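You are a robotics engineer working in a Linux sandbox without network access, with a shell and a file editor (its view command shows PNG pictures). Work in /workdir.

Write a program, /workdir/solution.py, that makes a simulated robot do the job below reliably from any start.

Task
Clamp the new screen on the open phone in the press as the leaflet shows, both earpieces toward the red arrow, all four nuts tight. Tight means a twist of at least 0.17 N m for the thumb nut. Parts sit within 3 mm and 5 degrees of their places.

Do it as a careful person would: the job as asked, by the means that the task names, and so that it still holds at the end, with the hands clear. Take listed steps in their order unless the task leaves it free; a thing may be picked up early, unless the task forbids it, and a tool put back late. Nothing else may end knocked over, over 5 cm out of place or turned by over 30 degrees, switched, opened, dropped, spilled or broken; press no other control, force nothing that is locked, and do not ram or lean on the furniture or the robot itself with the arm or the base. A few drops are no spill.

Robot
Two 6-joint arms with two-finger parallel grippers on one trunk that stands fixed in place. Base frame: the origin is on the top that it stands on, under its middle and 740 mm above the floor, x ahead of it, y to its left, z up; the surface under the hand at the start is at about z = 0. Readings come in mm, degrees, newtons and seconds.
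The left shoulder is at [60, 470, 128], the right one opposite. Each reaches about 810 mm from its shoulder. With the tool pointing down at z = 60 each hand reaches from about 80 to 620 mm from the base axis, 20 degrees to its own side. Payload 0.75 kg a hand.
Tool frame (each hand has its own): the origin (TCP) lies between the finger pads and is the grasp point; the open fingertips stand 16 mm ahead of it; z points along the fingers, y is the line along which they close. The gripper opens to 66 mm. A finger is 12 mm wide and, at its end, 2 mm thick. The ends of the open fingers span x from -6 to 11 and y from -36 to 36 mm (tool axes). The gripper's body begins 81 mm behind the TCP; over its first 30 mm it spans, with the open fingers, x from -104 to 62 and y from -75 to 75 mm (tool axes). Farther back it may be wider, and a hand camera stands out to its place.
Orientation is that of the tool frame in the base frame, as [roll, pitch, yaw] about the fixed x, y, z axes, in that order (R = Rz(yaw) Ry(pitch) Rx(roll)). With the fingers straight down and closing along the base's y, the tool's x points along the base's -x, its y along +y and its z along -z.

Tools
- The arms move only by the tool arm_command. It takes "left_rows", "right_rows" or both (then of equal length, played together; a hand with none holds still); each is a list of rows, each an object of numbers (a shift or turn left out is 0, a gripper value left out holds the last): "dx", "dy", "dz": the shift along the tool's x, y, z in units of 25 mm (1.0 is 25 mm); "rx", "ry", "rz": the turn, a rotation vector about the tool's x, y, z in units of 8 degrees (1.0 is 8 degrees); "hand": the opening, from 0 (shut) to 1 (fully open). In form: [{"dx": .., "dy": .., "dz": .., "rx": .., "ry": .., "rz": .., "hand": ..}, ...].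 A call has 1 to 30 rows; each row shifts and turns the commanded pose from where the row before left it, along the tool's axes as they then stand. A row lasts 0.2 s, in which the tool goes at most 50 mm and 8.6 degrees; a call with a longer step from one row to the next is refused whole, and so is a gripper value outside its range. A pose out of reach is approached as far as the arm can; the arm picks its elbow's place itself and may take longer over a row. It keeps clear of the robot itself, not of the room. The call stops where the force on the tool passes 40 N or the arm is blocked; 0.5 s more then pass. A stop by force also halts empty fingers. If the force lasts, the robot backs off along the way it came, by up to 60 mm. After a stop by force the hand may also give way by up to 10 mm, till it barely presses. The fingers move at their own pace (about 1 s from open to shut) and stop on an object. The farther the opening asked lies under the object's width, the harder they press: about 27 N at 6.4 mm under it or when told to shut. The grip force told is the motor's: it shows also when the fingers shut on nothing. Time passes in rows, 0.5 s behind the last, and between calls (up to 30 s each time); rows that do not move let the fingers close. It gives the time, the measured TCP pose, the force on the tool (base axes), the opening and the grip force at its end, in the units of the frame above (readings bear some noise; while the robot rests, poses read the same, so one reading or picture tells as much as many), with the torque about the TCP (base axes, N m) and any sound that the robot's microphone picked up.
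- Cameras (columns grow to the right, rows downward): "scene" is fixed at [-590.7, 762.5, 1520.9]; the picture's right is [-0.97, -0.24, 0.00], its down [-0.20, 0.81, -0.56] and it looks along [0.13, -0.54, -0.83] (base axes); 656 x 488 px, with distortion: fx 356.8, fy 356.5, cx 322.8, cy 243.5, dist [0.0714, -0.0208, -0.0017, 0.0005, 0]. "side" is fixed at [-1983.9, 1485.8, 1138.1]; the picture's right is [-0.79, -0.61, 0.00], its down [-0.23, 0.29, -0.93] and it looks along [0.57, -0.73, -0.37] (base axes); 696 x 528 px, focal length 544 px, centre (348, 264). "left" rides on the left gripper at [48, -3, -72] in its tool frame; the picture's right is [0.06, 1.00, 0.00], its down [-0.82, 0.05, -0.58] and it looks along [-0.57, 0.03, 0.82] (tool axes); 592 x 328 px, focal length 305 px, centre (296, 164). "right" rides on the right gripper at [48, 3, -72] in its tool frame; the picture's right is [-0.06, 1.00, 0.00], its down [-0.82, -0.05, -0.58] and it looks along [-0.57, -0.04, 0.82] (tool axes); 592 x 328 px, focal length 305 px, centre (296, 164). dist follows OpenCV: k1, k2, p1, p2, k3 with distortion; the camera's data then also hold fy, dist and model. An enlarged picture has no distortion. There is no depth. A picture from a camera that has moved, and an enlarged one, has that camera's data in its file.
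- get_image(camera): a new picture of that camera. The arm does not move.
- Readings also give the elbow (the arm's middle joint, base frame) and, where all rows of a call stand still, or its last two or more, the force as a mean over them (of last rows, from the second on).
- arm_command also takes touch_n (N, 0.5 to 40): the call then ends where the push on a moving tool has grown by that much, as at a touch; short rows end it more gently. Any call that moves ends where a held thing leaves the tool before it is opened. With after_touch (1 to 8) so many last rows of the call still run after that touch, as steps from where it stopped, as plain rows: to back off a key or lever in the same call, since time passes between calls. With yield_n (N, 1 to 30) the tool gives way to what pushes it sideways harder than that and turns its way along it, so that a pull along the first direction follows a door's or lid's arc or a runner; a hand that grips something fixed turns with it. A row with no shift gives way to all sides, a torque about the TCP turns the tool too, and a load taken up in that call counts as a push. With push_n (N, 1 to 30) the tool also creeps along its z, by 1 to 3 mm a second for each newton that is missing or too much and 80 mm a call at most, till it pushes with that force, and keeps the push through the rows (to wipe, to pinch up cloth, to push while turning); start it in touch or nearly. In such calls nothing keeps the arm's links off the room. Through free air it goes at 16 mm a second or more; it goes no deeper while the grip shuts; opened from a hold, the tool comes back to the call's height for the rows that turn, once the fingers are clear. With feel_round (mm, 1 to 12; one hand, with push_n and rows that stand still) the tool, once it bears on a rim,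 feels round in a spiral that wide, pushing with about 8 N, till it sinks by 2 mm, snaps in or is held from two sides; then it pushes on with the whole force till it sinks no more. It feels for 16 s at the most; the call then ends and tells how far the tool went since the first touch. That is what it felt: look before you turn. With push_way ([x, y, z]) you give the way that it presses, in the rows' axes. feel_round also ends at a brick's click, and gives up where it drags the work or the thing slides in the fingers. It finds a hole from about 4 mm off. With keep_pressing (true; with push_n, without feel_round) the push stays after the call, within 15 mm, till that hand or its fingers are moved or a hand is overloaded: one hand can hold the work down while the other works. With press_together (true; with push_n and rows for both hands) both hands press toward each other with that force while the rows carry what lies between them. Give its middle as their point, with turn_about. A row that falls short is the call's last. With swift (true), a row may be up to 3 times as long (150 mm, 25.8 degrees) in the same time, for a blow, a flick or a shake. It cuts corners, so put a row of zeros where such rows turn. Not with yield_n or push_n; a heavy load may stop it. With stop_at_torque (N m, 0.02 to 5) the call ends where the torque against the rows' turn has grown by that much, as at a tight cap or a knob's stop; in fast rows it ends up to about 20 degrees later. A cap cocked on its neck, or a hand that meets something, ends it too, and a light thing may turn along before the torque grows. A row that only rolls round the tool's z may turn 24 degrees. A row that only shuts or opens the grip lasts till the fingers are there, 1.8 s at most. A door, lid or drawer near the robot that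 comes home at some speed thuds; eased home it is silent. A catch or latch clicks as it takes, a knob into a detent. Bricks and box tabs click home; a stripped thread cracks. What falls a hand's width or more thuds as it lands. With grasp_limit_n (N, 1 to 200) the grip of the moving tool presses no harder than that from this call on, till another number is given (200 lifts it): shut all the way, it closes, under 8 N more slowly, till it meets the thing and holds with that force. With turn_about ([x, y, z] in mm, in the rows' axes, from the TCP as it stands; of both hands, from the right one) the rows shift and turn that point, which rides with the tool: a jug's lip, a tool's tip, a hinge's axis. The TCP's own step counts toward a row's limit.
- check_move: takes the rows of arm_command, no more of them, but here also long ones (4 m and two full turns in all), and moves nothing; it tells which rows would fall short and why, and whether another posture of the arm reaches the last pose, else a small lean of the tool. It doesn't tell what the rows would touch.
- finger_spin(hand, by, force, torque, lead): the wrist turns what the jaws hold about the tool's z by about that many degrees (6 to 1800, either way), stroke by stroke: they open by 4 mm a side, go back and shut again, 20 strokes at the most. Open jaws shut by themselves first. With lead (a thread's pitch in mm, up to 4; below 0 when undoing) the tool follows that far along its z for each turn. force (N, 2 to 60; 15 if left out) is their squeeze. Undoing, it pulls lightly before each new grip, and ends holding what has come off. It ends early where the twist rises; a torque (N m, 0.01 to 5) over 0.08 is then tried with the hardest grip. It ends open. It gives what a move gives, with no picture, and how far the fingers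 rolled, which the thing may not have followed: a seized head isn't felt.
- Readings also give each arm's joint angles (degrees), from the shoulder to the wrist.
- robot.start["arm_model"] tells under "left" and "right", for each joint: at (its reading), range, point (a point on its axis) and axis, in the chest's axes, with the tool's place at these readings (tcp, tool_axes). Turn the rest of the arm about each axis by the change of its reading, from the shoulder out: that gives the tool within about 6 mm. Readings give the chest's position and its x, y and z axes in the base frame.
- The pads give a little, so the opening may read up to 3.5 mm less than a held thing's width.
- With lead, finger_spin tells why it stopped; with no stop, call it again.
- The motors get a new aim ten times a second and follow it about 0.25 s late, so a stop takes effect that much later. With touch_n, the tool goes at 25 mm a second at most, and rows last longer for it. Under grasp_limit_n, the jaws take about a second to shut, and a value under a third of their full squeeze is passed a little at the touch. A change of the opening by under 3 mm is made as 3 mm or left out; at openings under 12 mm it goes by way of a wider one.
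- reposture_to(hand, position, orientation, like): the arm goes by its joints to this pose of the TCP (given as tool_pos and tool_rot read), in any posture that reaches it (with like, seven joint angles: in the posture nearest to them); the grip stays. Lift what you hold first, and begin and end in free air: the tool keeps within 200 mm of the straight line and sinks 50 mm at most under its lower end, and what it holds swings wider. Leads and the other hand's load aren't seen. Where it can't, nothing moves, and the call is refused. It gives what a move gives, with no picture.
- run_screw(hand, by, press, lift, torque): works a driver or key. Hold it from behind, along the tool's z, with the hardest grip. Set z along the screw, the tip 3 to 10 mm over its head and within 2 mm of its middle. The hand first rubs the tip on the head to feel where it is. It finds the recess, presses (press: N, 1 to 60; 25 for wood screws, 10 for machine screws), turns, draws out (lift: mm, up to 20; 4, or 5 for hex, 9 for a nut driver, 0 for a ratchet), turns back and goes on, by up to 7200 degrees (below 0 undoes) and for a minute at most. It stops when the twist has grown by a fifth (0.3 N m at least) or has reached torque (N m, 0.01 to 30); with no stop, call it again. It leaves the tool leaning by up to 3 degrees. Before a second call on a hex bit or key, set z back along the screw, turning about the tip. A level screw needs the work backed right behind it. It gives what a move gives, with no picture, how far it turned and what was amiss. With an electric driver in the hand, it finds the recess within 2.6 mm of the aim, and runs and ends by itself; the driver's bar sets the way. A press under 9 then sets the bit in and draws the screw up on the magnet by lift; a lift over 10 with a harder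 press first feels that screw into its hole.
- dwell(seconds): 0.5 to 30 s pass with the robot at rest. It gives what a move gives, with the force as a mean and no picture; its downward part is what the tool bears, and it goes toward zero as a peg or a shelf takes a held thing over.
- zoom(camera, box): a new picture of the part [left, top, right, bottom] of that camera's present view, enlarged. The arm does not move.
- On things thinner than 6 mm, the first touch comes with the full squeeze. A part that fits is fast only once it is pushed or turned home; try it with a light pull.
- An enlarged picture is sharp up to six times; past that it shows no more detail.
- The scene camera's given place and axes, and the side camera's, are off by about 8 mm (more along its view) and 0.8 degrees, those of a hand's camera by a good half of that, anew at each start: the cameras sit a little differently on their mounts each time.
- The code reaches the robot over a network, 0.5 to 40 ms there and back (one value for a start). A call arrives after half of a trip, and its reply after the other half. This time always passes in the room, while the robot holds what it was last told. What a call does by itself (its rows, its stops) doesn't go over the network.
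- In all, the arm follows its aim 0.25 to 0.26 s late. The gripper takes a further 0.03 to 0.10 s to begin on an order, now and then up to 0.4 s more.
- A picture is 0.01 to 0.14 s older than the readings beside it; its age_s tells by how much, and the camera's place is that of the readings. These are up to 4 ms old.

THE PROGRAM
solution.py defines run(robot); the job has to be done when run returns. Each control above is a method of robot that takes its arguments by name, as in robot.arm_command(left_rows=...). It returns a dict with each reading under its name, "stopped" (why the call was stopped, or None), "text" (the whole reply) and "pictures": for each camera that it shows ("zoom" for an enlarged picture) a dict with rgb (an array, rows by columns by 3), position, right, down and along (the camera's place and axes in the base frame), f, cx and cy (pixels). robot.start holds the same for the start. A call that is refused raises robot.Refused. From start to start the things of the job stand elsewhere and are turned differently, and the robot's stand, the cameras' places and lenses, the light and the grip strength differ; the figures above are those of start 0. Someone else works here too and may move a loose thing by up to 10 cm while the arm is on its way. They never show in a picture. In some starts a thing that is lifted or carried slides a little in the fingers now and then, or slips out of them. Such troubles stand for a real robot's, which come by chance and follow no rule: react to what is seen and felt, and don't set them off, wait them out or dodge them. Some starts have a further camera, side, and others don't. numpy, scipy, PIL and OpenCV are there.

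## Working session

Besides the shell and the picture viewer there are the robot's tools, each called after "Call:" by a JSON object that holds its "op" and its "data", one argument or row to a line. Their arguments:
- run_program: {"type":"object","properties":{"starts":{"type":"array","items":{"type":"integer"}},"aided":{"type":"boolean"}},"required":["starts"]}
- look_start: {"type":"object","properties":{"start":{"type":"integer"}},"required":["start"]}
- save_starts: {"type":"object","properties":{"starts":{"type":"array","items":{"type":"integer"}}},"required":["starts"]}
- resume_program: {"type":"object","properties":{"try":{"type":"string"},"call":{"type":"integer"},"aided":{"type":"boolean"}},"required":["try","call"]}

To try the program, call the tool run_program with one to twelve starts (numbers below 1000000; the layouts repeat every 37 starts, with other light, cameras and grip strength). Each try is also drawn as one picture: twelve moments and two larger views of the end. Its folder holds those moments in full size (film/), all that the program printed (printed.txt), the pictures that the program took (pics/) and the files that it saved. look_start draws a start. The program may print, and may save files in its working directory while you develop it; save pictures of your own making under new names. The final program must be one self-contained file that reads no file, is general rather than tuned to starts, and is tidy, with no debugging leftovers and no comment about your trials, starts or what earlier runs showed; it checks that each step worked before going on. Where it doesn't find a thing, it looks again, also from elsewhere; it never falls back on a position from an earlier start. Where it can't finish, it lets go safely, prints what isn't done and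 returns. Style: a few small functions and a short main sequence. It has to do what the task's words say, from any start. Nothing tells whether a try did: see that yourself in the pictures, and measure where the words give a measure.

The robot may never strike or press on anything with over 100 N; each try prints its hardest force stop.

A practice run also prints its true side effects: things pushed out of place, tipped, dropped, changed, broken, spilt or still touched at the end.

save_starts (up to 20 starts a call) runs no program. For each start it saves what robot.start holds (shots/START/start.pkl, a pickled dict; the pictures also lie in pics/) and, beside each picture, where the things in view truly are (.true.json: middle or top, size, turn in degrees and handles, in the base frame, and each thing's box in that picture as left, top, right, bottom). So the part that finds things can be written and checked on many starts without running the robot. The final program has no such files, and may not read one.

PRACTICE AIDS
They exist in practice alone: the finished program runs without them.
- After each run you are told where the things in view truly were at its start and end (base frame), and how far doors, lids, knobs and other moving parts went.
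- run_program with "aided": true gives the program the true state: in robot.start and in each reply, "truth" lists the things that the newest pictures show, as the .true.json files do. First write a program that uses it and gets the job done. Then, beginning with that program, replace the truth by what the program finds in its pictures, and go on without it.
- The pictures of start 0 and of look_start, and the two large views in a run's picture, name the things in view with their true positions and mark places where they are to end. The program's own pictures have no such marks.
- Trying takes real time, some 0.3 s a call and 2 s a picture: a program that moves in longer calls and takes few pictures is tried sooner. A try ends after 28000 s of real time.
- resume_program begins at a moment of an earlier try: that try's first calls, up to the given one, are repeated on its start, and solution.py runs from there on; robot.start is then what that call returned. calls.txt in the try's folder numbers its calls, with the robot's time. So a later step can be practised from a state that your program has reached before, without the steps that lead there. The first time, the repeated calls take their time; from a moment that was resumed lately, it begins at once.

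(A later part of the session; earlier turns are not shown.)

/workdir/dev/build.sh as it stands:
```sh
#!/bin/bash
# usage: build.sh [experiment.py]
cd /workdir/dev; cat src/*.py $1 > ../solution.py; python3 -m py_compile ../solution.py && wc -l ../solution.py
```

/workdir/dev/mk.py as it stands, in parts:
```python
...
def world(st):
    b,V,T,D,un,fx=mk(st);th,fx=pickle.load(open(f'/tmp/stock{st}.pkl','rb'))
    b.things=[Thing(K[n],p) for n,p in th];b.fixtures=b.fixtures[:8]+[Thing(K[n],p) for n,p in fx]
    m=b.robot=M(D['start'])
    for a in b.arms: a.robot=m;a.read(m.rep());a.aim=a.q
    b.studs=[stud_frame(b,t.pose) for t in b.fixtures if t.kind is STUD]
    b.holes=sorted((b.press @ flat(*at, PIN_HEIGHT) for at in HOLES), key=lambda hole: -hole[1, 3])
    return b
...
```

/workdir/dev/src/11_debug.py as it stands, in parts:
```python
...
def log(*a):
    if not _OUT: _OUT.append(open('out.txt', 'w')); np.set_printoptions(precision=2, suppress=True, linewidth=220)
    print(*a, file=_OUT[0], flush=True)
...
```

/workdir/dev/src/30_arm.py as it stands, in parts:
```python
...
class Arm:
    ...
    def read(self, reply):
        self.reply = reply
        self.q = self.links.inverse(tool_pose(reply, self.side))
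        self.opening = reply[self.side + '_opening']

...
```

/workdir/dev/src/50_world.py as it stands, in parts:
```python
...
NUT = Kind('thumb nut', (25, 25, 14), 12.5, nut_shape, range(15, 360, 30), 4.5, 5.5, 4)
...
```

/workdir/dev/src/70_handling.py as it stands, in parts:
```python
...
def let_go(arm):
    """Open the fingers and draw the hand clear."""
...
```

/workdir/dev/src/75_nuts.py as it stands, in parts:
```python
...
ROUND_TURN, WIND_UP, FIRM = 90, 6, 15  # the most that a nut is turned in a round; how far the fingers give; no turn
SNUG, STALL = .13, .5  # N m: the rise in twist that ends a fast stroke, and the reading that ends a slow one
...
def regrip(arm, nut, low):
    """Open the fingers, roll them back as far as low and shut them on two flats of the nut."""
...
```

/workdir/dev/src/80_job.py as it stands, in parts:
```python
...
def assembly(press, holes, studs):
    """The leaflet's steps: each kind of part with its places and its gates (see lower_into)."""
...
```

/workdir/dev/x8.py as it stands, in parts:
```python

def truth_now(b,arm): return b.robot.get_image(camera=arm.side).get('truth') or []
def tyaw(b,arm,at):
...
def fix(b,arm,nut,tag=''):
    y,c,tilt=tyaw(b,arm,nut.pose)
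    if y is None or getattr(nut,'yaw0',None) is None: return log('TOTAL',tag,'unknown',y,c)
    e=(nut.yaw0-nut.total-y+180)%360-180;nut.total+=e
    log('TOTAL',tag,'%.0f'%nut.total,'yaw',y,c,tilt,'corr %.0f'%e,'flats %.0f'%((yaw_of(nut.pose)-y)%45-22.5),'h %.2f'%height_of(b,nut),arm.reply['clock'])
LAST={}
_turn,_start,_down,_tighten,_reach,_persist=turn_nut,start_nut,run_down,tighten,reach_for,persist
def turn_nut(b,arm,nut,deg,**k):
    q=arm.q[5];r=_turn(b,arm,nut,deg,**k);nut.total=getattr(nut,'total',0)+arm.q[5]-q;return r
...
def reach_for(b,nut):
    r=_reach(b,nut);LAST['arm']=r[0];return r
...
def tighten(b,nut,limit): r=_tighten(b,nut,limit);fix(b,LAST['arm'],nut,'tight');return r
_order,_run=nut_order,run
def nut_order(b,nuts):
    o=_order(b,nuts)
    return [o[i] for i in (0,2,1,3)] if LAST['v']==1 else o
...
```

```bash
cd /workdir/dev; cat h4.py h5.py; python3 h5.py 028 20 25 30 21 | cut -c1-200 | head -90
```

```text
import re,sys,numpy as np
for s in sys.argv[2:]:
    L=open(f'/workdir/runs/{sys.argv[1]}_start{s}/out.txt').read().split('\n');print('==',s,[l for l in L if 'VARIANT' in l]);K=[];H={}
    for l in L:
        if l.startswith('TQ'): tq=l
        if l.startswith('TOTAL tight') and 'unknown' not in l:
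            p=np.array([float(v) for v in re.search(r'\[([-\d.]+), ([-\d.]+),',l).groups()])
            if not any(np.linalg.norm(p-k)<10 for k in K):K.append(p)
            i=[np.linalg.norm(p-k)<10 for k in K].index(True);t=int(l.split()[2])
            H.setdefault(i,[]).append((t,' '.join(x.replace(':0.',':').replace(':-0.',':-') for x in tq.split('op')[0].split()[1:]),tq.split()[-1]))
    for i,h in H.items():
        end=max(x[0] for x in h);j=next(k for k,x in enumerate(h) if x[0]>=end-2)
        print('ABCD'[i],K[i],'r0:',h[0][0],h[0][1]);print('     r1:',h[1][0],h[1][1])
        for x in h[max(j-1,0):j+2]: print('        ',x[0],'L'+x[2],x[1])
import re,sys,numpy as np
for s in sys.argv[2:]:
    L=open(f'/workdir/runs/{sys.argv[1]}_start{s}/out.txt').read().split('\n');print('==',s);K=[]
    for l in L:
        if l.startswith('TQ'): tq=l
        if l.startswith('TOTAL tight') and 'unknown' not in l:
            p=np.array([float(v) for v in re.search(r'\[([-\d.]+), ([-\d.]+),',l).groups()])
            if not any(np.linalg.norm(p-k)<10 for k in K):K.append(p)
            i=[np.linalg.norm(p-k)<10 for k in K].index(True);t=int(l.split()[2])
            v=[x.split(':')[1].replace('0.','') for x in tq.split('op')[0].split()[1:]]
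            print('ABCD'[i],t,'c'+l.split('corr ')[1].split()[0],'L'+tq.split()[-1][1:],' '.join(v[-14:]),'op',*tq.split('op')[1].split()[:2])
== 20
A 1883 c-1 L.17 10 13 14 10 13 06 09 11 03 08 09 11 04 14 op 22.1 22.1
B 1893 c0 L.17 04 07 07 09 03 07 05 12 06 09 03 10 10 00 op 22.1 22.1
C 1882 c0 L.17 06 02 04 09 06 05 05 03 03 10 04 05 09 07 op 22.1 22.1
D 1893 c-0 L.17 07 03 08 00 09 04 07 02 05 01 04 -01 13 03 op 22.1 22.1
A 1967 c-2 L.17 02 12 08 11 09 08 08 08 12 11 14 13 08 09 op 22.3 22.1
B 1979 c-0 L.17 01 04 01 01 -01 02 -02 00 -02 01 03 00 03 -04 op 22.1 22.1
C 1970 c0 L.17 05 08 03 08 14 07 09 06 13 06 10 13 12 13 op 22.3 22.1
D 1980 c0 L.17 02 04 01 00 02 00 02 04 14 08 14 01 13 14 op 22.1 22.1
A 2055 c-1 L.17 11 08 12 11 09 11 09 07 12 12 10 16 13 12 op 22.3 22.3
B 2069 c-0 L.17 06 08 06 01 05 06 13 11 07 11 04 06 04 09 op 22.1 22.1
C 2055 c-3 L.17 04 07 05 10 06 10 13 13 09 10 12 15 11 15 op 22.3 22.3
D 2066 c-1 L.17 06 10 00 11 12 13 10 14 13 10 17 06 13 03 op 22.3 22.3
A 2117 c-2 L.17 13 11 09 06 10 04 14 03 09 16 02 14 05 18 op 22.4 22.3
B 2143 c-2 L.17 05 07 04 08 06 09 08 08 08 09 05 09 15 22 op 22.1 22.1
C 2140 c-3 L.17 08 08 07 11 06 08 10 12 12 15 16 16 17 15 op 22.4 22.3
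D 2121 c-1 L.17 01 13 06 09 06 07 10 13 09 11 03 10 18 op 22.3 22.3
A 2156 c-3 L.17 11 06 05 04 11 10 14 14 16 18 op 22.6 22.3
B 2147 c-1 L.17 19 op 22.4 22.3
C 2174 c-3 L.17 11 09 12 12 14 14 10 17 23 op 22.4 22.3
D 2166 c-4 L.17 10 06 04 07 07 11 10 11 08 10 17 20 op 22.6 22.3
A 2190 c-0 L.22 15 17 20 19 16 22 21 26 op 22.3 22.3
B 2202 c0 L.22 13 07 15 16 12 19 15 21 21 22 22 21 26 op 22.3 22.3
C 2222 c-6 L.22 15 11 12 11 15 14 19 19 17 19 17 20 23 op 22.8 22.3
D 2204 c-4 L.22 11 11 14 13 15 15 15 19 22 24 op 22.6 22.3
A 2226 c-0 L.27 09 18 22 21 22 22 21 28 op 22.3 22.3
B 2242 c-2 L.27 21 21 17 22 18 24 27 25 27 36 op 22.3 22.1
C 2256 c-5 L.27 17 16 16 22 22 22 22 25 28 op 22.8 22.1
D 2237 c-7 L.27 15 15 17 17 20 15 23 26 30 op 22.8 22.1
A 2258 c-6 L.32 09 13 17 22 21 27 33 op 22.8 22.3
B 2259 c-7 L.32 27 25 32 27 36 op 22.4 22.1
C 2288 c-8 L.32 22 21 26 25 31 32 32 32 34 op 22.8 22.1
D 2263 c-7 L.32 18 21 20 21 25 29 39 op 22.6 22.1
A 2283 c-8 L.37 25 22 29 28 33 33 38 op 22.8 22.1
B 2270 c-8 L.37 31 31 30 53 op 22.6 22.3
C 2301 c-7 L.37 32 34 34 41 op 22.4 22.1
D 2263 c-7 L.37 46 op 22.4 22.3
A 2311 c-8 L.5 32 30 38 49 46 47 50 50 53 op 22.6 22.3
B 2270 c-7 L.5 53 op 22.3 22.3
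C 2320 c-7 L.5 46 39 49 47 47 49 50 51 op 22.6 22.3
D 2263 c-9 L.5 49 65 op 22.3 22.4
A 2312 c-6 L.5 57 op 22.4 22.3
B 2270 c-7 L.5 57 op 22.3 22.3
C 2320 c-7 L.5 58 op 22.3 22.3
D 2263 c-7 L.5 57 op 22.1 22.6
== 25
A 1886 c-0 L.16 07 05 11 06 12 02 07 12 11 08 10 08 03 07 op 22.3 22.3
B 1895 c0 L.16 07 07 04 04 03 05 02 07 06 -01 04 07 05 10 op 22.3 22.3
C 1892 c1 L.16 05 03 04 08 09 10 09 07 08 04 04 03 06 02 op 22.3 22.3
D 1885 c1 L.16 -01 00 -01 05 02 06 08 03 09 03 00 -01 11 09 op 22.3 22.3
A 1975 c-0 L.16 10 10 09 03 00 02 08 12 10 05 05 05 02 01 op 22.3 22.3
B 1985 c-1 L.16 01 01 08 03 11 02 09 03 04 10 02 09 01 03 op 22.3 22.3
C 1980 c0 L.16 10 05 07 01 08 05 09 11 09 06 07 10 06 08 op 22.3 22.3
D 1971 c-1 L.16 -02 01 02 05 04 06 -02 05 05 -01 03 00 03 01 op 22.5 22.3
A 2064 c-0 L.16 05 11 14 08 10 11 11 07 09 12 08 06 08 10 op 22.3 22.3
B 2073 c0 L.16 02 13 02 09 09 11 04 02 10 -01 09 03 00 08 op 22.3 22.3
C 2065 c-1 L.16 10 10 13 07 07 08 09 14 12 10 11 12 10 08 op 22.5 22.3
D 2059 c-0 L.16 00 00 00 05 00 05 08 02 05 10 05 07 00 07 op 22.3 22.3
A 2116 c-1 L.16 15 14 15 15 08 16 09 08 16 16 12 11 19 op 22.5 22.5
B 2158 c-2 L.16 11 11 13 10 12 04 12 16 12 08 08 13 12 08 op 22.5 22.3
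C 2153 c-2 L.16 07 06 09 09 13 10 14 11 16 15 15 15 16 12 op 22.5 22.3
D 2138 c-1 L.16 07 03 04 08 00 09 06 12 06 07 16 08 12 18 op 22.5 22.3
A 2130 c-3 L.16 14 06 16 19 op 22.9 22.5
B 2163 c1 L.16 18 op 22.5 22.5
C 2191 c-2 L.16 13 15 13 16 16 13 16 14 16 17 op 22.5 22.3
D 2176 c-3 L.16 10 12 14 16 07 10 13 11 12 18 op 22.7 22.5
A 2147 c-0 L.19 14 18 16 23 op 22.3 22.3
B 2200 c0 L.19 13 14 16 18 14 14 15 13 23 op 22.3 22.3
C 2201 c-3 L.19 13 16 22 op 22.7 22.5
D 2188 c-5 L.19 13 16 19 23 op 22.9 22.5
A 2200 c-1 L.22 15 13 19 18 15 15 17 21 16 17 11 20 29 op 22.3 22.3
B 2222 c-1 L.22 14 14 08 18 24 op 22.5 22.3
C 2227 c0 L.22 18 22 22 22 22 24 op 22.5 22.5
D 2229 c-6 L.22 12 12 08 13 12 19 14 16 18 19 25 op 22.9 22.3
A 2222 c-0 L.25 17 20 25 25 27 op 22.5 22.5
B 2254 c-6 L.25 18 18 17 19 22 24 24 21 31 op 22.9 22.3
C 2252 c-1 L.25 21 15 25 25 25 28 op 22.3 22.3
D 2241 c-6 L.25 15 19 23 27 op 22.9 22.3
A 2244 c-1 L.28 23 26 28 25 34 op 22.5 22.3
B 2277 c0 L.28 18 24 25 25 32 op 22.5 22.5
C 2264 c-7 L.28 22 23 26 30 op 22.9 22.3
D 2264 c1 L.28 22 20 26 28 34 op 22.5 22.5
A 2261 c-7 L.31 23 26 23 27 36 op 22.9 22.3
B 2282 c-2 L.31 37 op 22.5 22.3
C 2274 c-9 L.31 23 25 28 39 op 22.9 22.3
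D 2277 c-2 L.31 28 25 37 op 22.5 22.3
A 2285 c-8 L.34 21 27 32 29 29 33 38 op 22.9 22.3
B 2300 c-7 L.34 18 31 30 34 37 op 22.9 22.3
C 2274 c-7 L.34 48 op 22.5 22.5
D 2286 c-6 L.34 26 34 36 op 22.9 22.3
```

```bash
cd /workdir/runs; grep -c -E "^(UNDO|FWD|BACK|PROBE)" 0{19,20,21,22,23,24,25,26}_*/out.txt; ls /workdir/dev/x*.py; cat /workdir/dev/h2.py; grep -hE "^(UNDO|FWD|TOTAL probe)" 028_start20/out.txt 028_start25/out.txt | sed 's/0\././g' | cut -c1-170
```

```text
019_start0/out.txt:0
019_start1/out.txt:0
019_start11/out.txt:0
019_start13/out.txt:0
019_start14/out.txt:0
019_start15/out.txt:0
019_start16/out.txt:0
019_start19/out.txt:0
019_start2/out.txt:0
019_start5/out.txt:0
019_start7/out.txt:0
019_start9/out.txt:0
020_start16/out.txt:0
021_start16/out.txt:2
022_start16/out.txt:0
023_start16/out.txt:6
024_start16/out.txt:16
025_start16/out.txt:16
025_start4/out.txt:16
026_start11/out.txt:0
/workdir/dev/x0.py
/workdir/dev/x1.py
/workdir/dev/x2.py
/workdir/dev/x3.py
/workdir/dev/x4.py
/workdir/dev/x5.py
/workdir/dev/x6.py
/workdir/dev/x7.py
/workdir/dev/x8.py
import re,sys,numpy as np
for s in sys.argv[2:]:
    L=open(f'/workdir/runs/{sys.argv[1]}_start{s}/out.txt').read().split('\n');N={};prev=None;und=None;fw=None
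    key=lambda l:tuple(int(float(v)/20) for v in re.search(r'\[([-\d.]+), ([-\d.]+),',l).groups())
    def get(l):
        p=np.array([float(v) for v in re.search(r'\[([-\d.]+), ([-\d.]+),',l).groups()])
        for k in N:
            if np.linalg.norm(p-k)<10:return N[k]
        N[tuple(p)]=dict(t=[]);return N[tuple(p)]
    for l in L:
        if l.startswith('CATCH') and 'None' not in l: get(l)['y0']=float(l.split()[1])
        if l.startswith('UNDO'): und=[float(v) for v in l.split('op')[0].split()[1:]]
        if l.startswith('FWD'): fw=[float(v) for v in l.split('op')[0].split()[1:]]
        if l.startswith('TOTAL tight') and 'unknown' not in l: get(l)['t'].append(int(l.split()[2]));get(l)['y']=float(l.split()[4])
        if l.startswith('TOTAL probe') and 'unknown' not in l: get(l).update(u=und,f=fw,p=int(l.split()[2]))
    print('==',s)
    for k,n in N.items():
        if 'u' in n: print('  ',np.array(k),'y0',n.get('y0'),'yend',n['y'],n['t'][2:][:14],'..',n['t'][-1],'probe',n['p'],'undo',np.array(n['u']).reshape(-1,4).mean(1).round(2),'fwd',n['f'][-7:])
UNDO -.42 -.46 -.45 -.42 -.41 -.39 -.43 -.43 -.4 -.39 -.42 -.36 op 22.4 q6 22
FWD .1 .27 .4 .43 .43 .5 .51 op 22.3 q6 40
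TOTAL probe 2301 yaw 131.0 [185.0, -44.0, 69.0] 0 corr -6 flats -2 h 5.41 2625.4
UNDO -.11 -.16 -.13 -.13 -.12 -.1 -.12 -.14 -.13 -.07 -.1 -.05 op 22.1 q6 21
FWD .03 .11 .07 .14 .07 .12 .08 .17 .4 .56 op 22.3 q6 49
TOTAL probe 2263 yaw 46.0 [251.0, -44.0, 69.0] 0 corr -4 flats -4 h 5.40 2662.3
UNDO -.16 -.15 -.12 -.18 -.17 -.15 -.13 -.14 -.13 -.14 -.13 -.12 op 22.1 q6 17
FWD .08 .05 .15 .1 .12 .12 .13 .17 .28 .42 .57 op 22.4 q6 47
TOTAL probe 2270 yaw -51.0 [185.0, 32.0, 69.0] 0 corr -7 flats -5 h 5.40 2697.2
UNDO -.43 -.43 -.44 -.41 -.36 -.41 -.37 -.37 -.38 -.4 -.36 -.3 op 22.3 q6 -3
FWD .14 .35 .4 .4 .48 .43 .5 .5 .51 op 22.3 q6 21
TOTAL probe 2316 yaw -65.0 [251.0, 32.0, 69.0] 0 corr -5 flats -2 h 5.40 2724.9
UNDO -.18 -.27 -.31 -.43 -.48 -.49 -.4 -.37 -.42 -.43 -.44 -.4 op 22.5 q6 -2
FWD .17 .26 .3 .5 .45 .5 .5 .5 .5 .47 .4 .3 .52 op 23.1 q6 33
TOTAL probe 2310 yaw 122.0 [251.0, -44.0, 69.0] 0 corr -18 flats -21 h 5.40 2714.5
UNDO -.35 -.46 -.44 -.46 -.49 -.46 -.4 -.42 -.41 -.41 -.4 -.32 op 22.5 q6 -25
FWD .26 .4 .47 .46 .49 .48 .51 op 22.3 q6 -8
TOTAL probe 2321 yaw 108.0 [185.0, 32.0, 69.0] 0 corr -4 flats -1 h 5.41 2741.3
UNDO -.19 -.17 -.17 -.17 -.13 -.17 -.09 -.17 -.15 -.13 -.1 -.08 op 22.3 q6 21
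FWD .13 .16 .15 .14 .17 .21 .24 .22 .5 .5 .51 op 23.1 q6 51
TOTAL probe 2287 yaw 145.0 [185.0, -44.0, 68.0] 0 corr -7 flats -9 h 5.40 277.7
UNDO -.09 -.12 -.14 -.04 -.09 -.07 -.14 -.06 .0 -.05 -.11 -.06 op 22.3 q6 -8
FWD .08 .09 .09 .12 .08 .14 .14 .23 .62 op 22.5 q6 16
TOTAL probe 2274 yaw -56.0 [251.0, 32.0, 69.0] 0 corr -1 flats -4 h 5.40 2805.5
```

```bash
cd /workdir/runs; cat ../dev/x6.py | cut -c1-220; grep -hvE "^(FORCE|TEXT|   hover|  regrip|   turn|   cand|  refit|   sink|  hold)" 026_start11/out.txt | sed 's/0\././g' | cut -c1-230 | tail -n +12 | grep -vE "^(  |PICK|DONE|SCREW)" | head -50; python3 ../dev/h2.py 028 20 21 23 24 25 26 27 28 29 30 31 | sed 's/0\././g' | awk '/==/{print;next}{sub(/.*\.\. /,"");print}' | cut -c1-120
```

```text
def run(robot):
    b=Bench(robot);arm=b.arms[0];sh=arm.links.shoulder
    def ask(tools):
        frames=[arm.links.forward(arm.aim)]+list(tools)
        rows=[dict(zip(('dx','dy','dz','rx','ry','rz'),(twist(inv(a)@c)/[25,25,25,8,8,8]).tolist())) for a,c in zip(frames,frames[1:])]
        return robot.check_move(right_rows=rows)
    n=0;R=[]
    for r,pitch,yaw in itertools.product((115,135,155,180),(0,-16,16,-32,32,-45,45),range(-180,180,45)):
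        tool=flat(sh[0]+r*np.cos(.35),sh[1]+r*np.sin(.35),16,20+yaw)@DOWN@pose(turn=(0,pitch,0))
        if not arm.reaches(tool): continue
        qs=np.linspace(arm.q,arm.joints_for(raised(tool,60)),5)[1:]
        t0=time.time();rep=ask(list(arm.links.forward(qs))+[tool])
        hand=apply(tool,hand_points(30))
        log(r,pitch,yaw,arm.joints_for(tool).round(),'clear %.0f'%clearance(hand,b.fixtures[4:6]),'%.1fs'%(time.time()-t0),rep['text'][:420].replace('\n',' | '),{k:v for k,v in rep.items() if k!='text'} if n==0 else '');
115 -16 90 [  -6.  -27.  163.   18.   53. -128.] clear -31 .3s right hand would fall short: row 4, 5 (row 4: the arm would meet the robot's body; short by 36.0 mm and 12.0 degrees; no clear posture reaches the last pose from here)
115 -16 135 [   6.  -19.  157.   1.   56. -156.] clear -51 .4s right hand would fall short: row 4, 5 (row 4: the arm would meet the robot's body; short by 34.0 mm and 16.0 degrees; no clear posture reaches the last pose from here)
115 16 -135 [ -7. -4. 169.  21.  48.  95.] clear -64 .3s right hand would fall short: row 4, 5 (row 4: the arm would meet the robot's body; short by 33.0 mm and 11.0 degrees; no clear posture reaches the last pose from here) 
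115 16 -90 [ -6. -27. 163.  18.  53.  52.] clear -31 .3s right hand would fall short: row 4, 5 (row 4: the arm would meet the robot's body; short by 39.0 mm and 9.0 degrees; no clear posture reaches the last pose from here) 
115 16 -45 [  6. -19. 157.  1.  56.  24.] clear -28 .3s right hand would fall short: row 4, 5 (row 4: the arm would meet the robot's body; short by 33.0 mm and 3.0 degrees; no clear posture reaches the last pose from here) 
115 16 0 [ 2. -17. 155.   .  57.   .] clear -6 .2s right hand would fall short: row 4, 5 (row 4: the arm would meet the robot's body; short by 9.0 mm and 1.0 degrees; no clear posture reaches the last pose from here; it does with 
115 16 45 [ 34. -19. 157. -1.  56. -24.] clear -28 .3s right hand would fall short: row 4, 5 (row 4: the arm would meet the robot's body; short by 36.0 mm and 7.0 degrees; no clear posture reaches the last pose from here) 
115 16 90 [ 46. -27. 162. -18.  53. -52.] clear -31 .3s right hand would fall short: row 4, 5 (row 4: the arm would meet the robot's body; short by 41.0 mm and 13.0 degrees; no clear posture reaches the last pose from here) 
115 16 135 [ 47. -4. 169. -21.  48. -94.] clear -64 .3s right hand would fall short: row 4, 5 (row 4: the arm would meet the robot's body; short by 36.0 mm and 16.0 degrees; no clear posture reaches the last pose from here) 
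115 -32 -135 [ 42.  -5. 15. -13.  65. 166.] clear -31 .3s right hand would fall short: row 4, 5 (row 4: the arm would meet the robot's body; short by 38.0 mm and 13.0 degrees; no clear posture reaches the last pose from here) 
115 -32 -90 [ 63. -13. 159. -27.  6. 152.] clear -31 .3s right hand would fall short: row 4, 5 (row 4: the arm would meet the robot's body; short by 49.0 mm and 11.0 degrees; no clear posture reaches the last pose from here) 
115 -32 90 [ -23.  -13.  159.   27.   6. -152.] clear -31 .3s right hand would fall short: row 4, 5 (row 4: the arm would meet the robot's body; short by 37.0 mm and 14.0 degrees; no clear posture reaches the last pose from here) 
115 -32 135 [  -1.   -5.  15.   13.   65. -166.] clear -31 .4s right hand would fall short: row 4, 5 (row 4: the arm would meet the robot's body; short by 33.0 mm and 17.0 degrees; no clear posture reaches the last pose from here)
115 32 -90 [-23. -13. 159.  27.  6.  28.] clear -31 .3s right hand would fall short: row 4, 5 (row 4: the arm would meet the robot's body; short by 4.0 mm and 11.0 degrees; no clear posture reaches the last pose from here) 
115 32 -45 [ -1.  -5. 15.  13.  65.  14.] clear -10 .3s right hand would fall short: row 4, 5 (row 4: the arm would meet the robot's body; short by 31.0 mm and 4.0 degrees; no clear posture reaches the last pose from here) 
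115 32 0 [ 2.  -2. 147.   .  67.   .] clear -8 .3s right hand would fall short: row 4, 5 (row 4: the arm would meet the robot's body; short by 13.0 mm and 2.0 degrees; another posture of the arm reaches the last pose) 
115 32 45 [ 42.  -5. 15. -13.  65. -14.] clear -10 .3s right hand would fall short: row 4, 5 (row 4: the arm would meet the robot's body; short by 36.0 mm and 8.0 degrees; no clear posture reaches the last pose from here) 
115 32 90 [ 63. -13. 159. -27.  6. -28.] clear -31 .3s right hand would fall short: row 4, 5 (row 4: the arm would meet the robot's body; short by 47.0 mm and 17.0 degrees; no clear posture reaches the last pose from here) 
115 -45 -90 [ 71.  -1. 156. -29.  66. 163.] clear -31 .3s right hand would fall short: row 4, 5 (row 4: the arm would meet the robot's body; short by 55.0 mm and 15.0 degrees; no clear posture reaches the last pose from here) 
115 -45 90 [ -31.   -1.  156.   29.   66. -163.] clear -31 .3s right hand would fall short: row 4, 5 (row 4: the arm would meet the robot's body; short by 39.0 mm and 2.0 degrees; no clear posture reaches the last pose from here) 
115 45 -90 [-31.  -1. 156.  29.  66.  17.] clear -30 .3s right hand would fall short: row 4, 5 (row 4: the arm would meet the robot's body; short by 4.0 mm and 14.0 degrees; no clear posture reaches the last pose from here) 
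115 45 -45 [ -5.   6. 145.  15.  73.  1.] clear -9 .4s right hand would fall short: row 4, 5 (row 4: the arm would meet the robot's body; short by 31.0 mm and 6.0 degrees; no clear posture reaches the last pose from here) 
115 45 0 [ 2.   9. 141.   .  75.   .] clear -9 .2s right hand would fall short: row 4, 5 (row 4: the arm would meet the robot's body; short by 13.0 mm and 2.0 degrees; another posture of the arm reaches the last pose) 
115 45 45 [ 45.   6. 145. -15.  73. -1.] clear -9 .3s right hand would fall short: row 4, 5 (row 4: the arm would meet the robot's body; short by 38.0 mm and 1.0 degrees; no clear posture reaches the last pose from here) 
115 45 90 [ 71.  -1. 156. -29.  66. -17.] clear -30 .3s right hand would fall short: row 4, 5 (row 4: the arm would meet the robot's body; short by 53.0 mm and 21.0 degrees; no clear posture reaches the last pose from here) 
135 0 -135 [ 2. -27. 16.  -.  46. 135.] clear -50 .3s right hand would fall short: row 4, 5 (row 4: the arm would meet the robot's body; short by 16.0 mm and 5.0 degrees; no clear posture reaches the last pose from here) 
135 0 -90 [ 2. -27. 16.  -.  46.  9.] clear -11 .3s right hand would fall short: row 4, 5 (row 4: the arm would meet the robot's body; short by 23.0 mm and 5.0 degrees; no clear posture reaches the last pose from here) 
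135 0 -45 [ 2. -27. 16.  -.  46.  45.] clear -33 .3s right hand would fall short: row 4, 5 (row 4: the arm would meet the robot's body; short by 11.0 mm and 1.0 degrees; no clear posture reaches the last pose from here) 
135 0 0 [ 2. -27. 16.  -.  46.   .] clear 2 .2s right hand would fall short: row 5 (row 5: the arm would meet the robot's body; short by 14.0 mm and .0 degrees; another posture of the arm reaches the last pose) 
135 0 45 [ 2. -27. 16.   .  46. -45.] clear -33 .3s right hand would fall short: row 4, 5 (row 4: the arm would meet the robot's body; short by 16.0 mm and 3.0 degrees; no clear posture reaches the last pose from here) 
135 0 90 [ 2. -27. 16.   .  46. -9.] clear -11 .3s right hand would fall short: row 4, 5 (row 4: the arm would meet the robot's body; short by 22.0 mm and 7.0 degrees; no clear posture reaches the last pose from here) 
135 0 135 [  2.  -27.  16.    .   46. -135.] clear -50 .3s right hand would fall short: row 4, 5 (row 4: the arm would meet the robot's body; short by 11.0 mm and 5.0 degrees; no clear posture reaches the last pose from here; it d
135 -16 -135 [ 33. -15. 154. -1.  55. 155.] clear -46 .3s right hand would fall short: row 4, 5 (row 4: the arm would meet the robot's body; short by 14.0 mm and 5.0 degrees; no clear posture reaches the last pose from here) 
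135 -16 -90 [ 42. -22. 159. -19.  5. 126.] clear -11 .3s right hand would fall short: row 4, 5 (row 4: the arm would meet the robot's body; short by 26.0 mm and 5.0 degrees; no clear posture reaches the last pose from here) 
135 -16 -45 [ 42. -34. 166. -22.  43.  82.] clear -50 .3s right hand would fall short: row 4, 5 (row 4: the arm would meet the robot's body; short by 15.0 mm and 1.0 degrees; no clear posture reaches the last pose from here) 
135 -16 0 [ 2. -43. 17.  -.  37.   .] clear -25 .2s right hand would fall short: row 5 (row 5: the arm would meet the robot's body; short by 38.0 mm and .0 degrees; no clear posture reaches the last pose from here; it does with th
135 -16 45 [ -2. -34. 166.  22.  43. -82.] clear -51 .3s right hand would fall short: row 4, 5 (row 4: the arm would meet the robot's body; short by 16.0 mm and 3.0 degrees; no clear posture reaches the last pose from here) 
135 -16 90 [  -2.  -22.  159.   19.   5. -126.] clear -11 .3s right hand would fall short: row 4, 5 (row 4: the arm would meet the robot's body; short by 22.0 mm and 8.0 degrees; no clear posture reaches the last pose from here) 
135 -16 135 [   7.  -15.  154.   1.   55. -155.] clear -46 .3s right hand would fall short: row 4, 5 (row 4: the arm would meet the robot's body; short by 9.0 mm and 4.0 degrees; no clear posture reaches the last pose from here; i
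135 16 -135 [ -2. -34. 166.  22.  43.  98.] clear -51 .3s right hand would fall short: row 4, 5 (row 4: the arm would meet the robot's body; short by 16.0 mm and 6.0 degrees; no clear posture reaches the last pose from here) 
135 16 -90 [ -2. -22. 159.  19.  5.  54.] clear -11 .3s right hand would fall short: row 4, 5 (row 4: the arm would meet the robot's body; short by 22.0 mm and 5.0 degrees; no clear posture reaches the last pose from here) 
135 16 -45 [  7. -15. 154.  1.  55.  25.] clear -11 .3s right hand would fall short: row 4, 5 (row 4: the arm would meet the robot's body; short by 1.0 mm and 1.0 degrees; no clear posture reaches the last pose from here; it does 
135 16 0 [ 2. -13. 151.   .  57.   .] clear 14 .2s every row is in reach 
135 16 45 [ 33. -15. 154. -1.  55. -25.] clear -11 .3s right hand would fall short: row 4, 5 (row 4: the arm would meet the robot's body; short by 16.0 mm and 3.0 degrees; no clear posture reaches the last pose from here) 
135 16 90 [ 42. -22. 159. -19.  5. -54.] clear -11 .3s right hand would fall short: row 4, 5 (row 4: the arm would meet the robot's body; short by 24.0 mm and 8.0 degrees; no clear posture reaches the last pose from here) 
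135 16 135 [ 42. -34. 166. -22.  43. -98.] clear -50 .3s right hand would fall short: row 4, 5 (row 4: the arm would meet the robot's body; short by 15.0 mm and 7.0 degrees; no clear posture reaches the last pose from here) 
135 -32 -135 [ 4.  -2. 147. -14.  66. 164.] clear -19 .3s right hand would fall short: row 4, 5 (row 4: the arm would meet the robot's body; short by 15.0 mm and 5.0 degrees; no clear posture reaches the last pose from here; it do
135 -32 -90 [ 58. -11. 157. -29.  59. 149.] clear -11 .3s right hand would fall short: row 4, 5 (row 4: the arm would meet the robot's body; short by 28.0 mm and 6.0 degrees; no clear posture reaches the last pose from here) 
135 -32 -45 [ 71. -28. 17. -43.  51. 127.] clear -50 .3s right hand would fall short: row 4, 5 (row 4: the arm would meet the robot's body; short by 2.0 mm and 3.0 degrees; no clear posture reaches the last pose from here) 
135 -32 90 [ -18.  -11.  157.   29.   59. -149.] clear -11 .3s right hand would fall short: row 4, 5 (row 4: the arm would meet the robot's body; short by 21.0 mm and 8.0 degrees; no clear posture reaches the last pose from here) 
== 20
2312 probe 2301 undo [-.44 -.42 -.39] fwd [.1, .27, .4, .43, .43, .5, .51]
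2270 probe 2270 undo [-.15 -.15 -.13] fwd [.12, .12, .13, .17, .28, .42, .57]
2263 probe 2263 undo [-.13 -.12 -.09] fwd [.14, .07, .12, .08, .17, .4, .56]
2320 probe 2316 undo [-.43 -.38 -.36] fwd [.4, .4, .48, .43, .5, .5, .51]
== 21
2272 probe 2271 undo [-.13 -.26 -.21] fwd [.13, .17, .27, .26, .09, .32, .6]
2243 probe 2244 undo [-.21 -.37 -.35] fwd [.27, .34, .2, .34, .49, .44, .18]
2204 probe 2192 undo [-.36 -.37 -.32] fwd [.21, .3, .3, .31, .29, .21, .48]
2243 probe 2243 undo [-.18 -.13 -.08] fwd [.41, .19, .07, .14, .15, .26, .27]
== 23
2208 probe 2195 undo [-.42 -.46 -.44] fwd [.13, .23, .4, .49, .49, .51]
2247 probe 2247 undo [-.16 -.35 -.34] fwd [.33, .31, .35, .37, .4, .39, .53]
2293 probe 2293 undo [-.28 -.33 -.32] fwd [.37, .33, .4, .44, .4, .47, .57]
2213 probe 2213 undo [-.16 -.16 -.13] fwd [.09, .22, .19, .18, .32, .48, .6]
== 24
2284 probe 2284 undo [-.14 -.14 -.11] fwd [.18, .1, .14, .13, .31, .47, .56]
2276 probe 2276 undo [-.33 -.3  -.28] fwd [.36, .34, .34, .41, .36, .42, .54]
2326 probe 2331 undo [-.45 -.47 -.42] fwd [.31, .26, .34, .33, .22, .27, .31]
== 25
2330 probe 2321 undo [-.43 -.44 -.38] fwd [.26, .4, .47, .46, .49, .48, .51]
2287 probe 2287 undo [-.18 -.14 -.12] fwd [.17, .21, .24, .22, .5, .5, .51]
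2315 probe 2310 undo [-.3  -.44 -.42] fwd [.5, .5, .5, .47, .4, .3, .52]
2274 probe 2274 undo [-.1  -.09 -.06] fwd [.09, .12, .08, .14, .14, .23, .62]
== 26
2226 probe 2226 undo [-.06 -.06 -.03] fwd [.21, .09, .18, .22, .23, .22, .2]
2323 probe 2319 undo [-.35 -.37 -.35] fwd [.27, .26, .33, .25, .48, .17, .19]
2245 probe 2245 undo [-.11 -.1  -.09] fwd [.14, .21, .27, .3, .11, .27, .34]
2575 probe 2575 undo [-.21 -.29 -.23] fwd [.29, .35, .39, .39, .43, .47, .8]
== 27
2269 probe 2269 undo [-.26 -.25 -.27] fwd [.31, .37, .4, .34, .35, .48, .6]
2555 probe 2553 undo [-.05 -.03 -.03] fwd [.23, .15, .22, .11, .21, .43, .63]
2333 probe 2320 undo [-.32 -.29 -.26] fwd [.33, .37, .38, .42, .43, .57]
2200 probe 2200 undo [-.25 -.2  -.19] fwd [.31, .47, .31, .43, .36, .49, .53]
== 28
2269 probe 2269 undo [-.22 -.18 -.16] fwd [.21, .26, .25, .28, .27, .41, .53]
2258 probe 2250 undo [-.39 -.38 -.37] fwd [.35, .4, .39, .41, .48, .38, .53]
2209 probe 2194 undo [-.45 -.43 -.38] fwd [.19, .26, .42, .39, .52]
2239 probe 2239 undo [-.25 -.2  -.2 ] fwd [.25, .24, .27, .29, .35, .46, .63]
== 29
2229 probe 2229 undo [-.1  -.08 -.09] fwd [.1, .06, .06, .09, .13, .32, .54]
2258 probe 2258 undo [-.12 -.14 -.12] fwd [.13, .14, .13, .14, .18, .4, .54]
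2269 probe 2269 undo [-.32 -.29 -.28] fwd [.34, .31, .32, .32, .39, .42, .58]
2253 probe 2253 undo [-.23 -.22 -.2 ] fwd [.18, .23, .28, .25, .31, .46, .62]
== 30
2276 probe 2276 undo [-.2  -.25 -.22] fwd [.12, .2, .26, .25, .31, .21, .53]
2290 probe 2290 undo [-.24 -.24 -.2 ] fwd [.18, .18, .25, .34, .14, .36, .72]
2295 probe 2295 undo [-.19 -.21 -.15] fwd [.18, .33, .33, .1, .15, .21, .25]
2311 probe 2311 undo [-.26 -.3  -.23] fwd [.09, .19, .26, .29, .22, .36, .06]
== 31
2272 probe 2272 undo [-.18 -.14 -.1 ] fwd [.12, .13, .18, .14, .13, .37, .57]
2310 probe 2310 undo [-.23 -.35 -.31] fwd [.38, .41, .41, .48, .39, .44, .52]
2293 probe 2293 undo [-.2  -.18 -.16] fwd [.19, .2, .27, .3, .37, .46, .56]
2282 probe 2282 undo [-.28 -.27 -.2 ] fwd [.32, .32, .34, .37, .36, .44, .57]
```

```bash
cd /workdir/dev; export OMP_NUM_THREADS=1; python3 - <<'EOF'
s=open('x8.py').read()
s=s[:s.index('_order,_run=')]
s+='''
NUT_NEAR=5.9
TWISTS=(.2,.2,.27,.34,STALL,STALL)
_run=run
def run(robot):
    LAST['v']=v=int(abs(sum(robot.start['right_tool_pos'])+sum(robot.start['pictures']['scene']['position']))*10)%4
    log('VARIANT',v)
    _run(robot)
def tighten_nuts(b,nuts):
    limit=TWISTS[b.round]
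    for nut in nut_order(b,nuts):
        for _ in range(1 if b.round<2 else 7):
            if tighten(b,nut,limit)<ROUND_TURN:break
    b.round+=1
    return b.round==len(TWISTS)
def stepping(b,arm,nut,size,count,tag,stop=9):
    tq=[]
    for i in range(count):
        turn_nut(b,arm,nut,size);tq.append(arm.reply[arm.side+'_ft_torque'][2])
        if abs(tq[-1])>stop:break
    log(tag,*tq,'op',arm.opening,'q6 %.0f'%arm.q[5]);return tq
def probe(b,nut):
    arm,low,high=reach_for(b,nut);regrip(arm,nut,max(low+50,min(arm.q[5],high-110)))
    u=stepping(b,arm,nut,-2.5,7,'UNDO');stepping(b,arm,nut,3,8,'FWD',.5);let_go(arm);fix(b,arm,nut,'probe')
    return -np.mean(u[2:])
def again(b,nut,back):
    log('AGAIN',back)
    arm,low,high=reach_for(b,nut);left=back
    while left>10:
        regrip(arm,nut,min(high-50,max(low+5,left/2)));d=min(left,arm.q[5]-low);turn_nut(b,arm,nut,-d);left-=d
    let_go(arm);fix(b,arm,nut,'back')
    left=back-150
    if left>10:
        arm,low,high=reach_for(b,nut)
        while left>10:
            regrip(arm,nut,max(low,min(high-left-45,-left/2)));d=min(left,high-arm.q[5]);turn_nut(b,arm,nut,d);left-=d
        let_go(arm);fix(b,arm,nut,'down')
    for _ in range(5):
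        if tighten(b,nut,STALL)<ROUND_TURN:break
def persist(b,step,*d):
    _persist(b,step,*d)
    if step is clamp:
        log('CLAMPED',[(t['name'],t['centre'],t['yaw'],t['tilt']) for t in truth_now(b,LAST['arm'])])
        nuts=nut_order(b,[t for t in b.things if t.kind is NUT])
        loads=[probe(b,nut) for nut in nuts];log('LOADS',np.array(loads))
        o=np.argsort(loads)
        for i,back in zip(o,[(150,500),(300,1200),(500,150),(900,300)][LAST['v']]): again(b,nuts[i],back)
        loads=[probe(b,nut) for nut in nuts];log('LOADS',np.array(loads))
'''
open('x9.py','w').write(s)
EOF
./build.sh x9.py; cat > t9.py <<'EOF'
from mk import *
exec(open('x9.py').read().replace('def truth_now(b,arm): return b.robot.get_image(camera=arm.side).get(\'truth\') or []','def truth_now(b,arm): return []'),lib.__dict__)
lib.LAST['v']=1
L=[];lib.log=lambda *a:L.append(a);b=world(25)
*stack,nuts=assembly(b.press,b.holes,b.studs)
for s in stack: lib.persist(b,lib.install,*s)
lib.persist(b,lib.clamp,*nuts)
print([a for a in L if a[0] in('AGAIN','LOADS','TROUBLE')],b.round,len([a for a in L if a[0]=='TQ']))
EOF
python3 t9.py
```

```text
1788 ../solution.py
[('LOADS', array([-0.6, -0.6, -0.6, -0.6])), ('AGAIN', 300), ('AGAIN', 1200), ('LOADS', array([-0.6, -0.6, -0.6, -0.6]))] 6 26
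```

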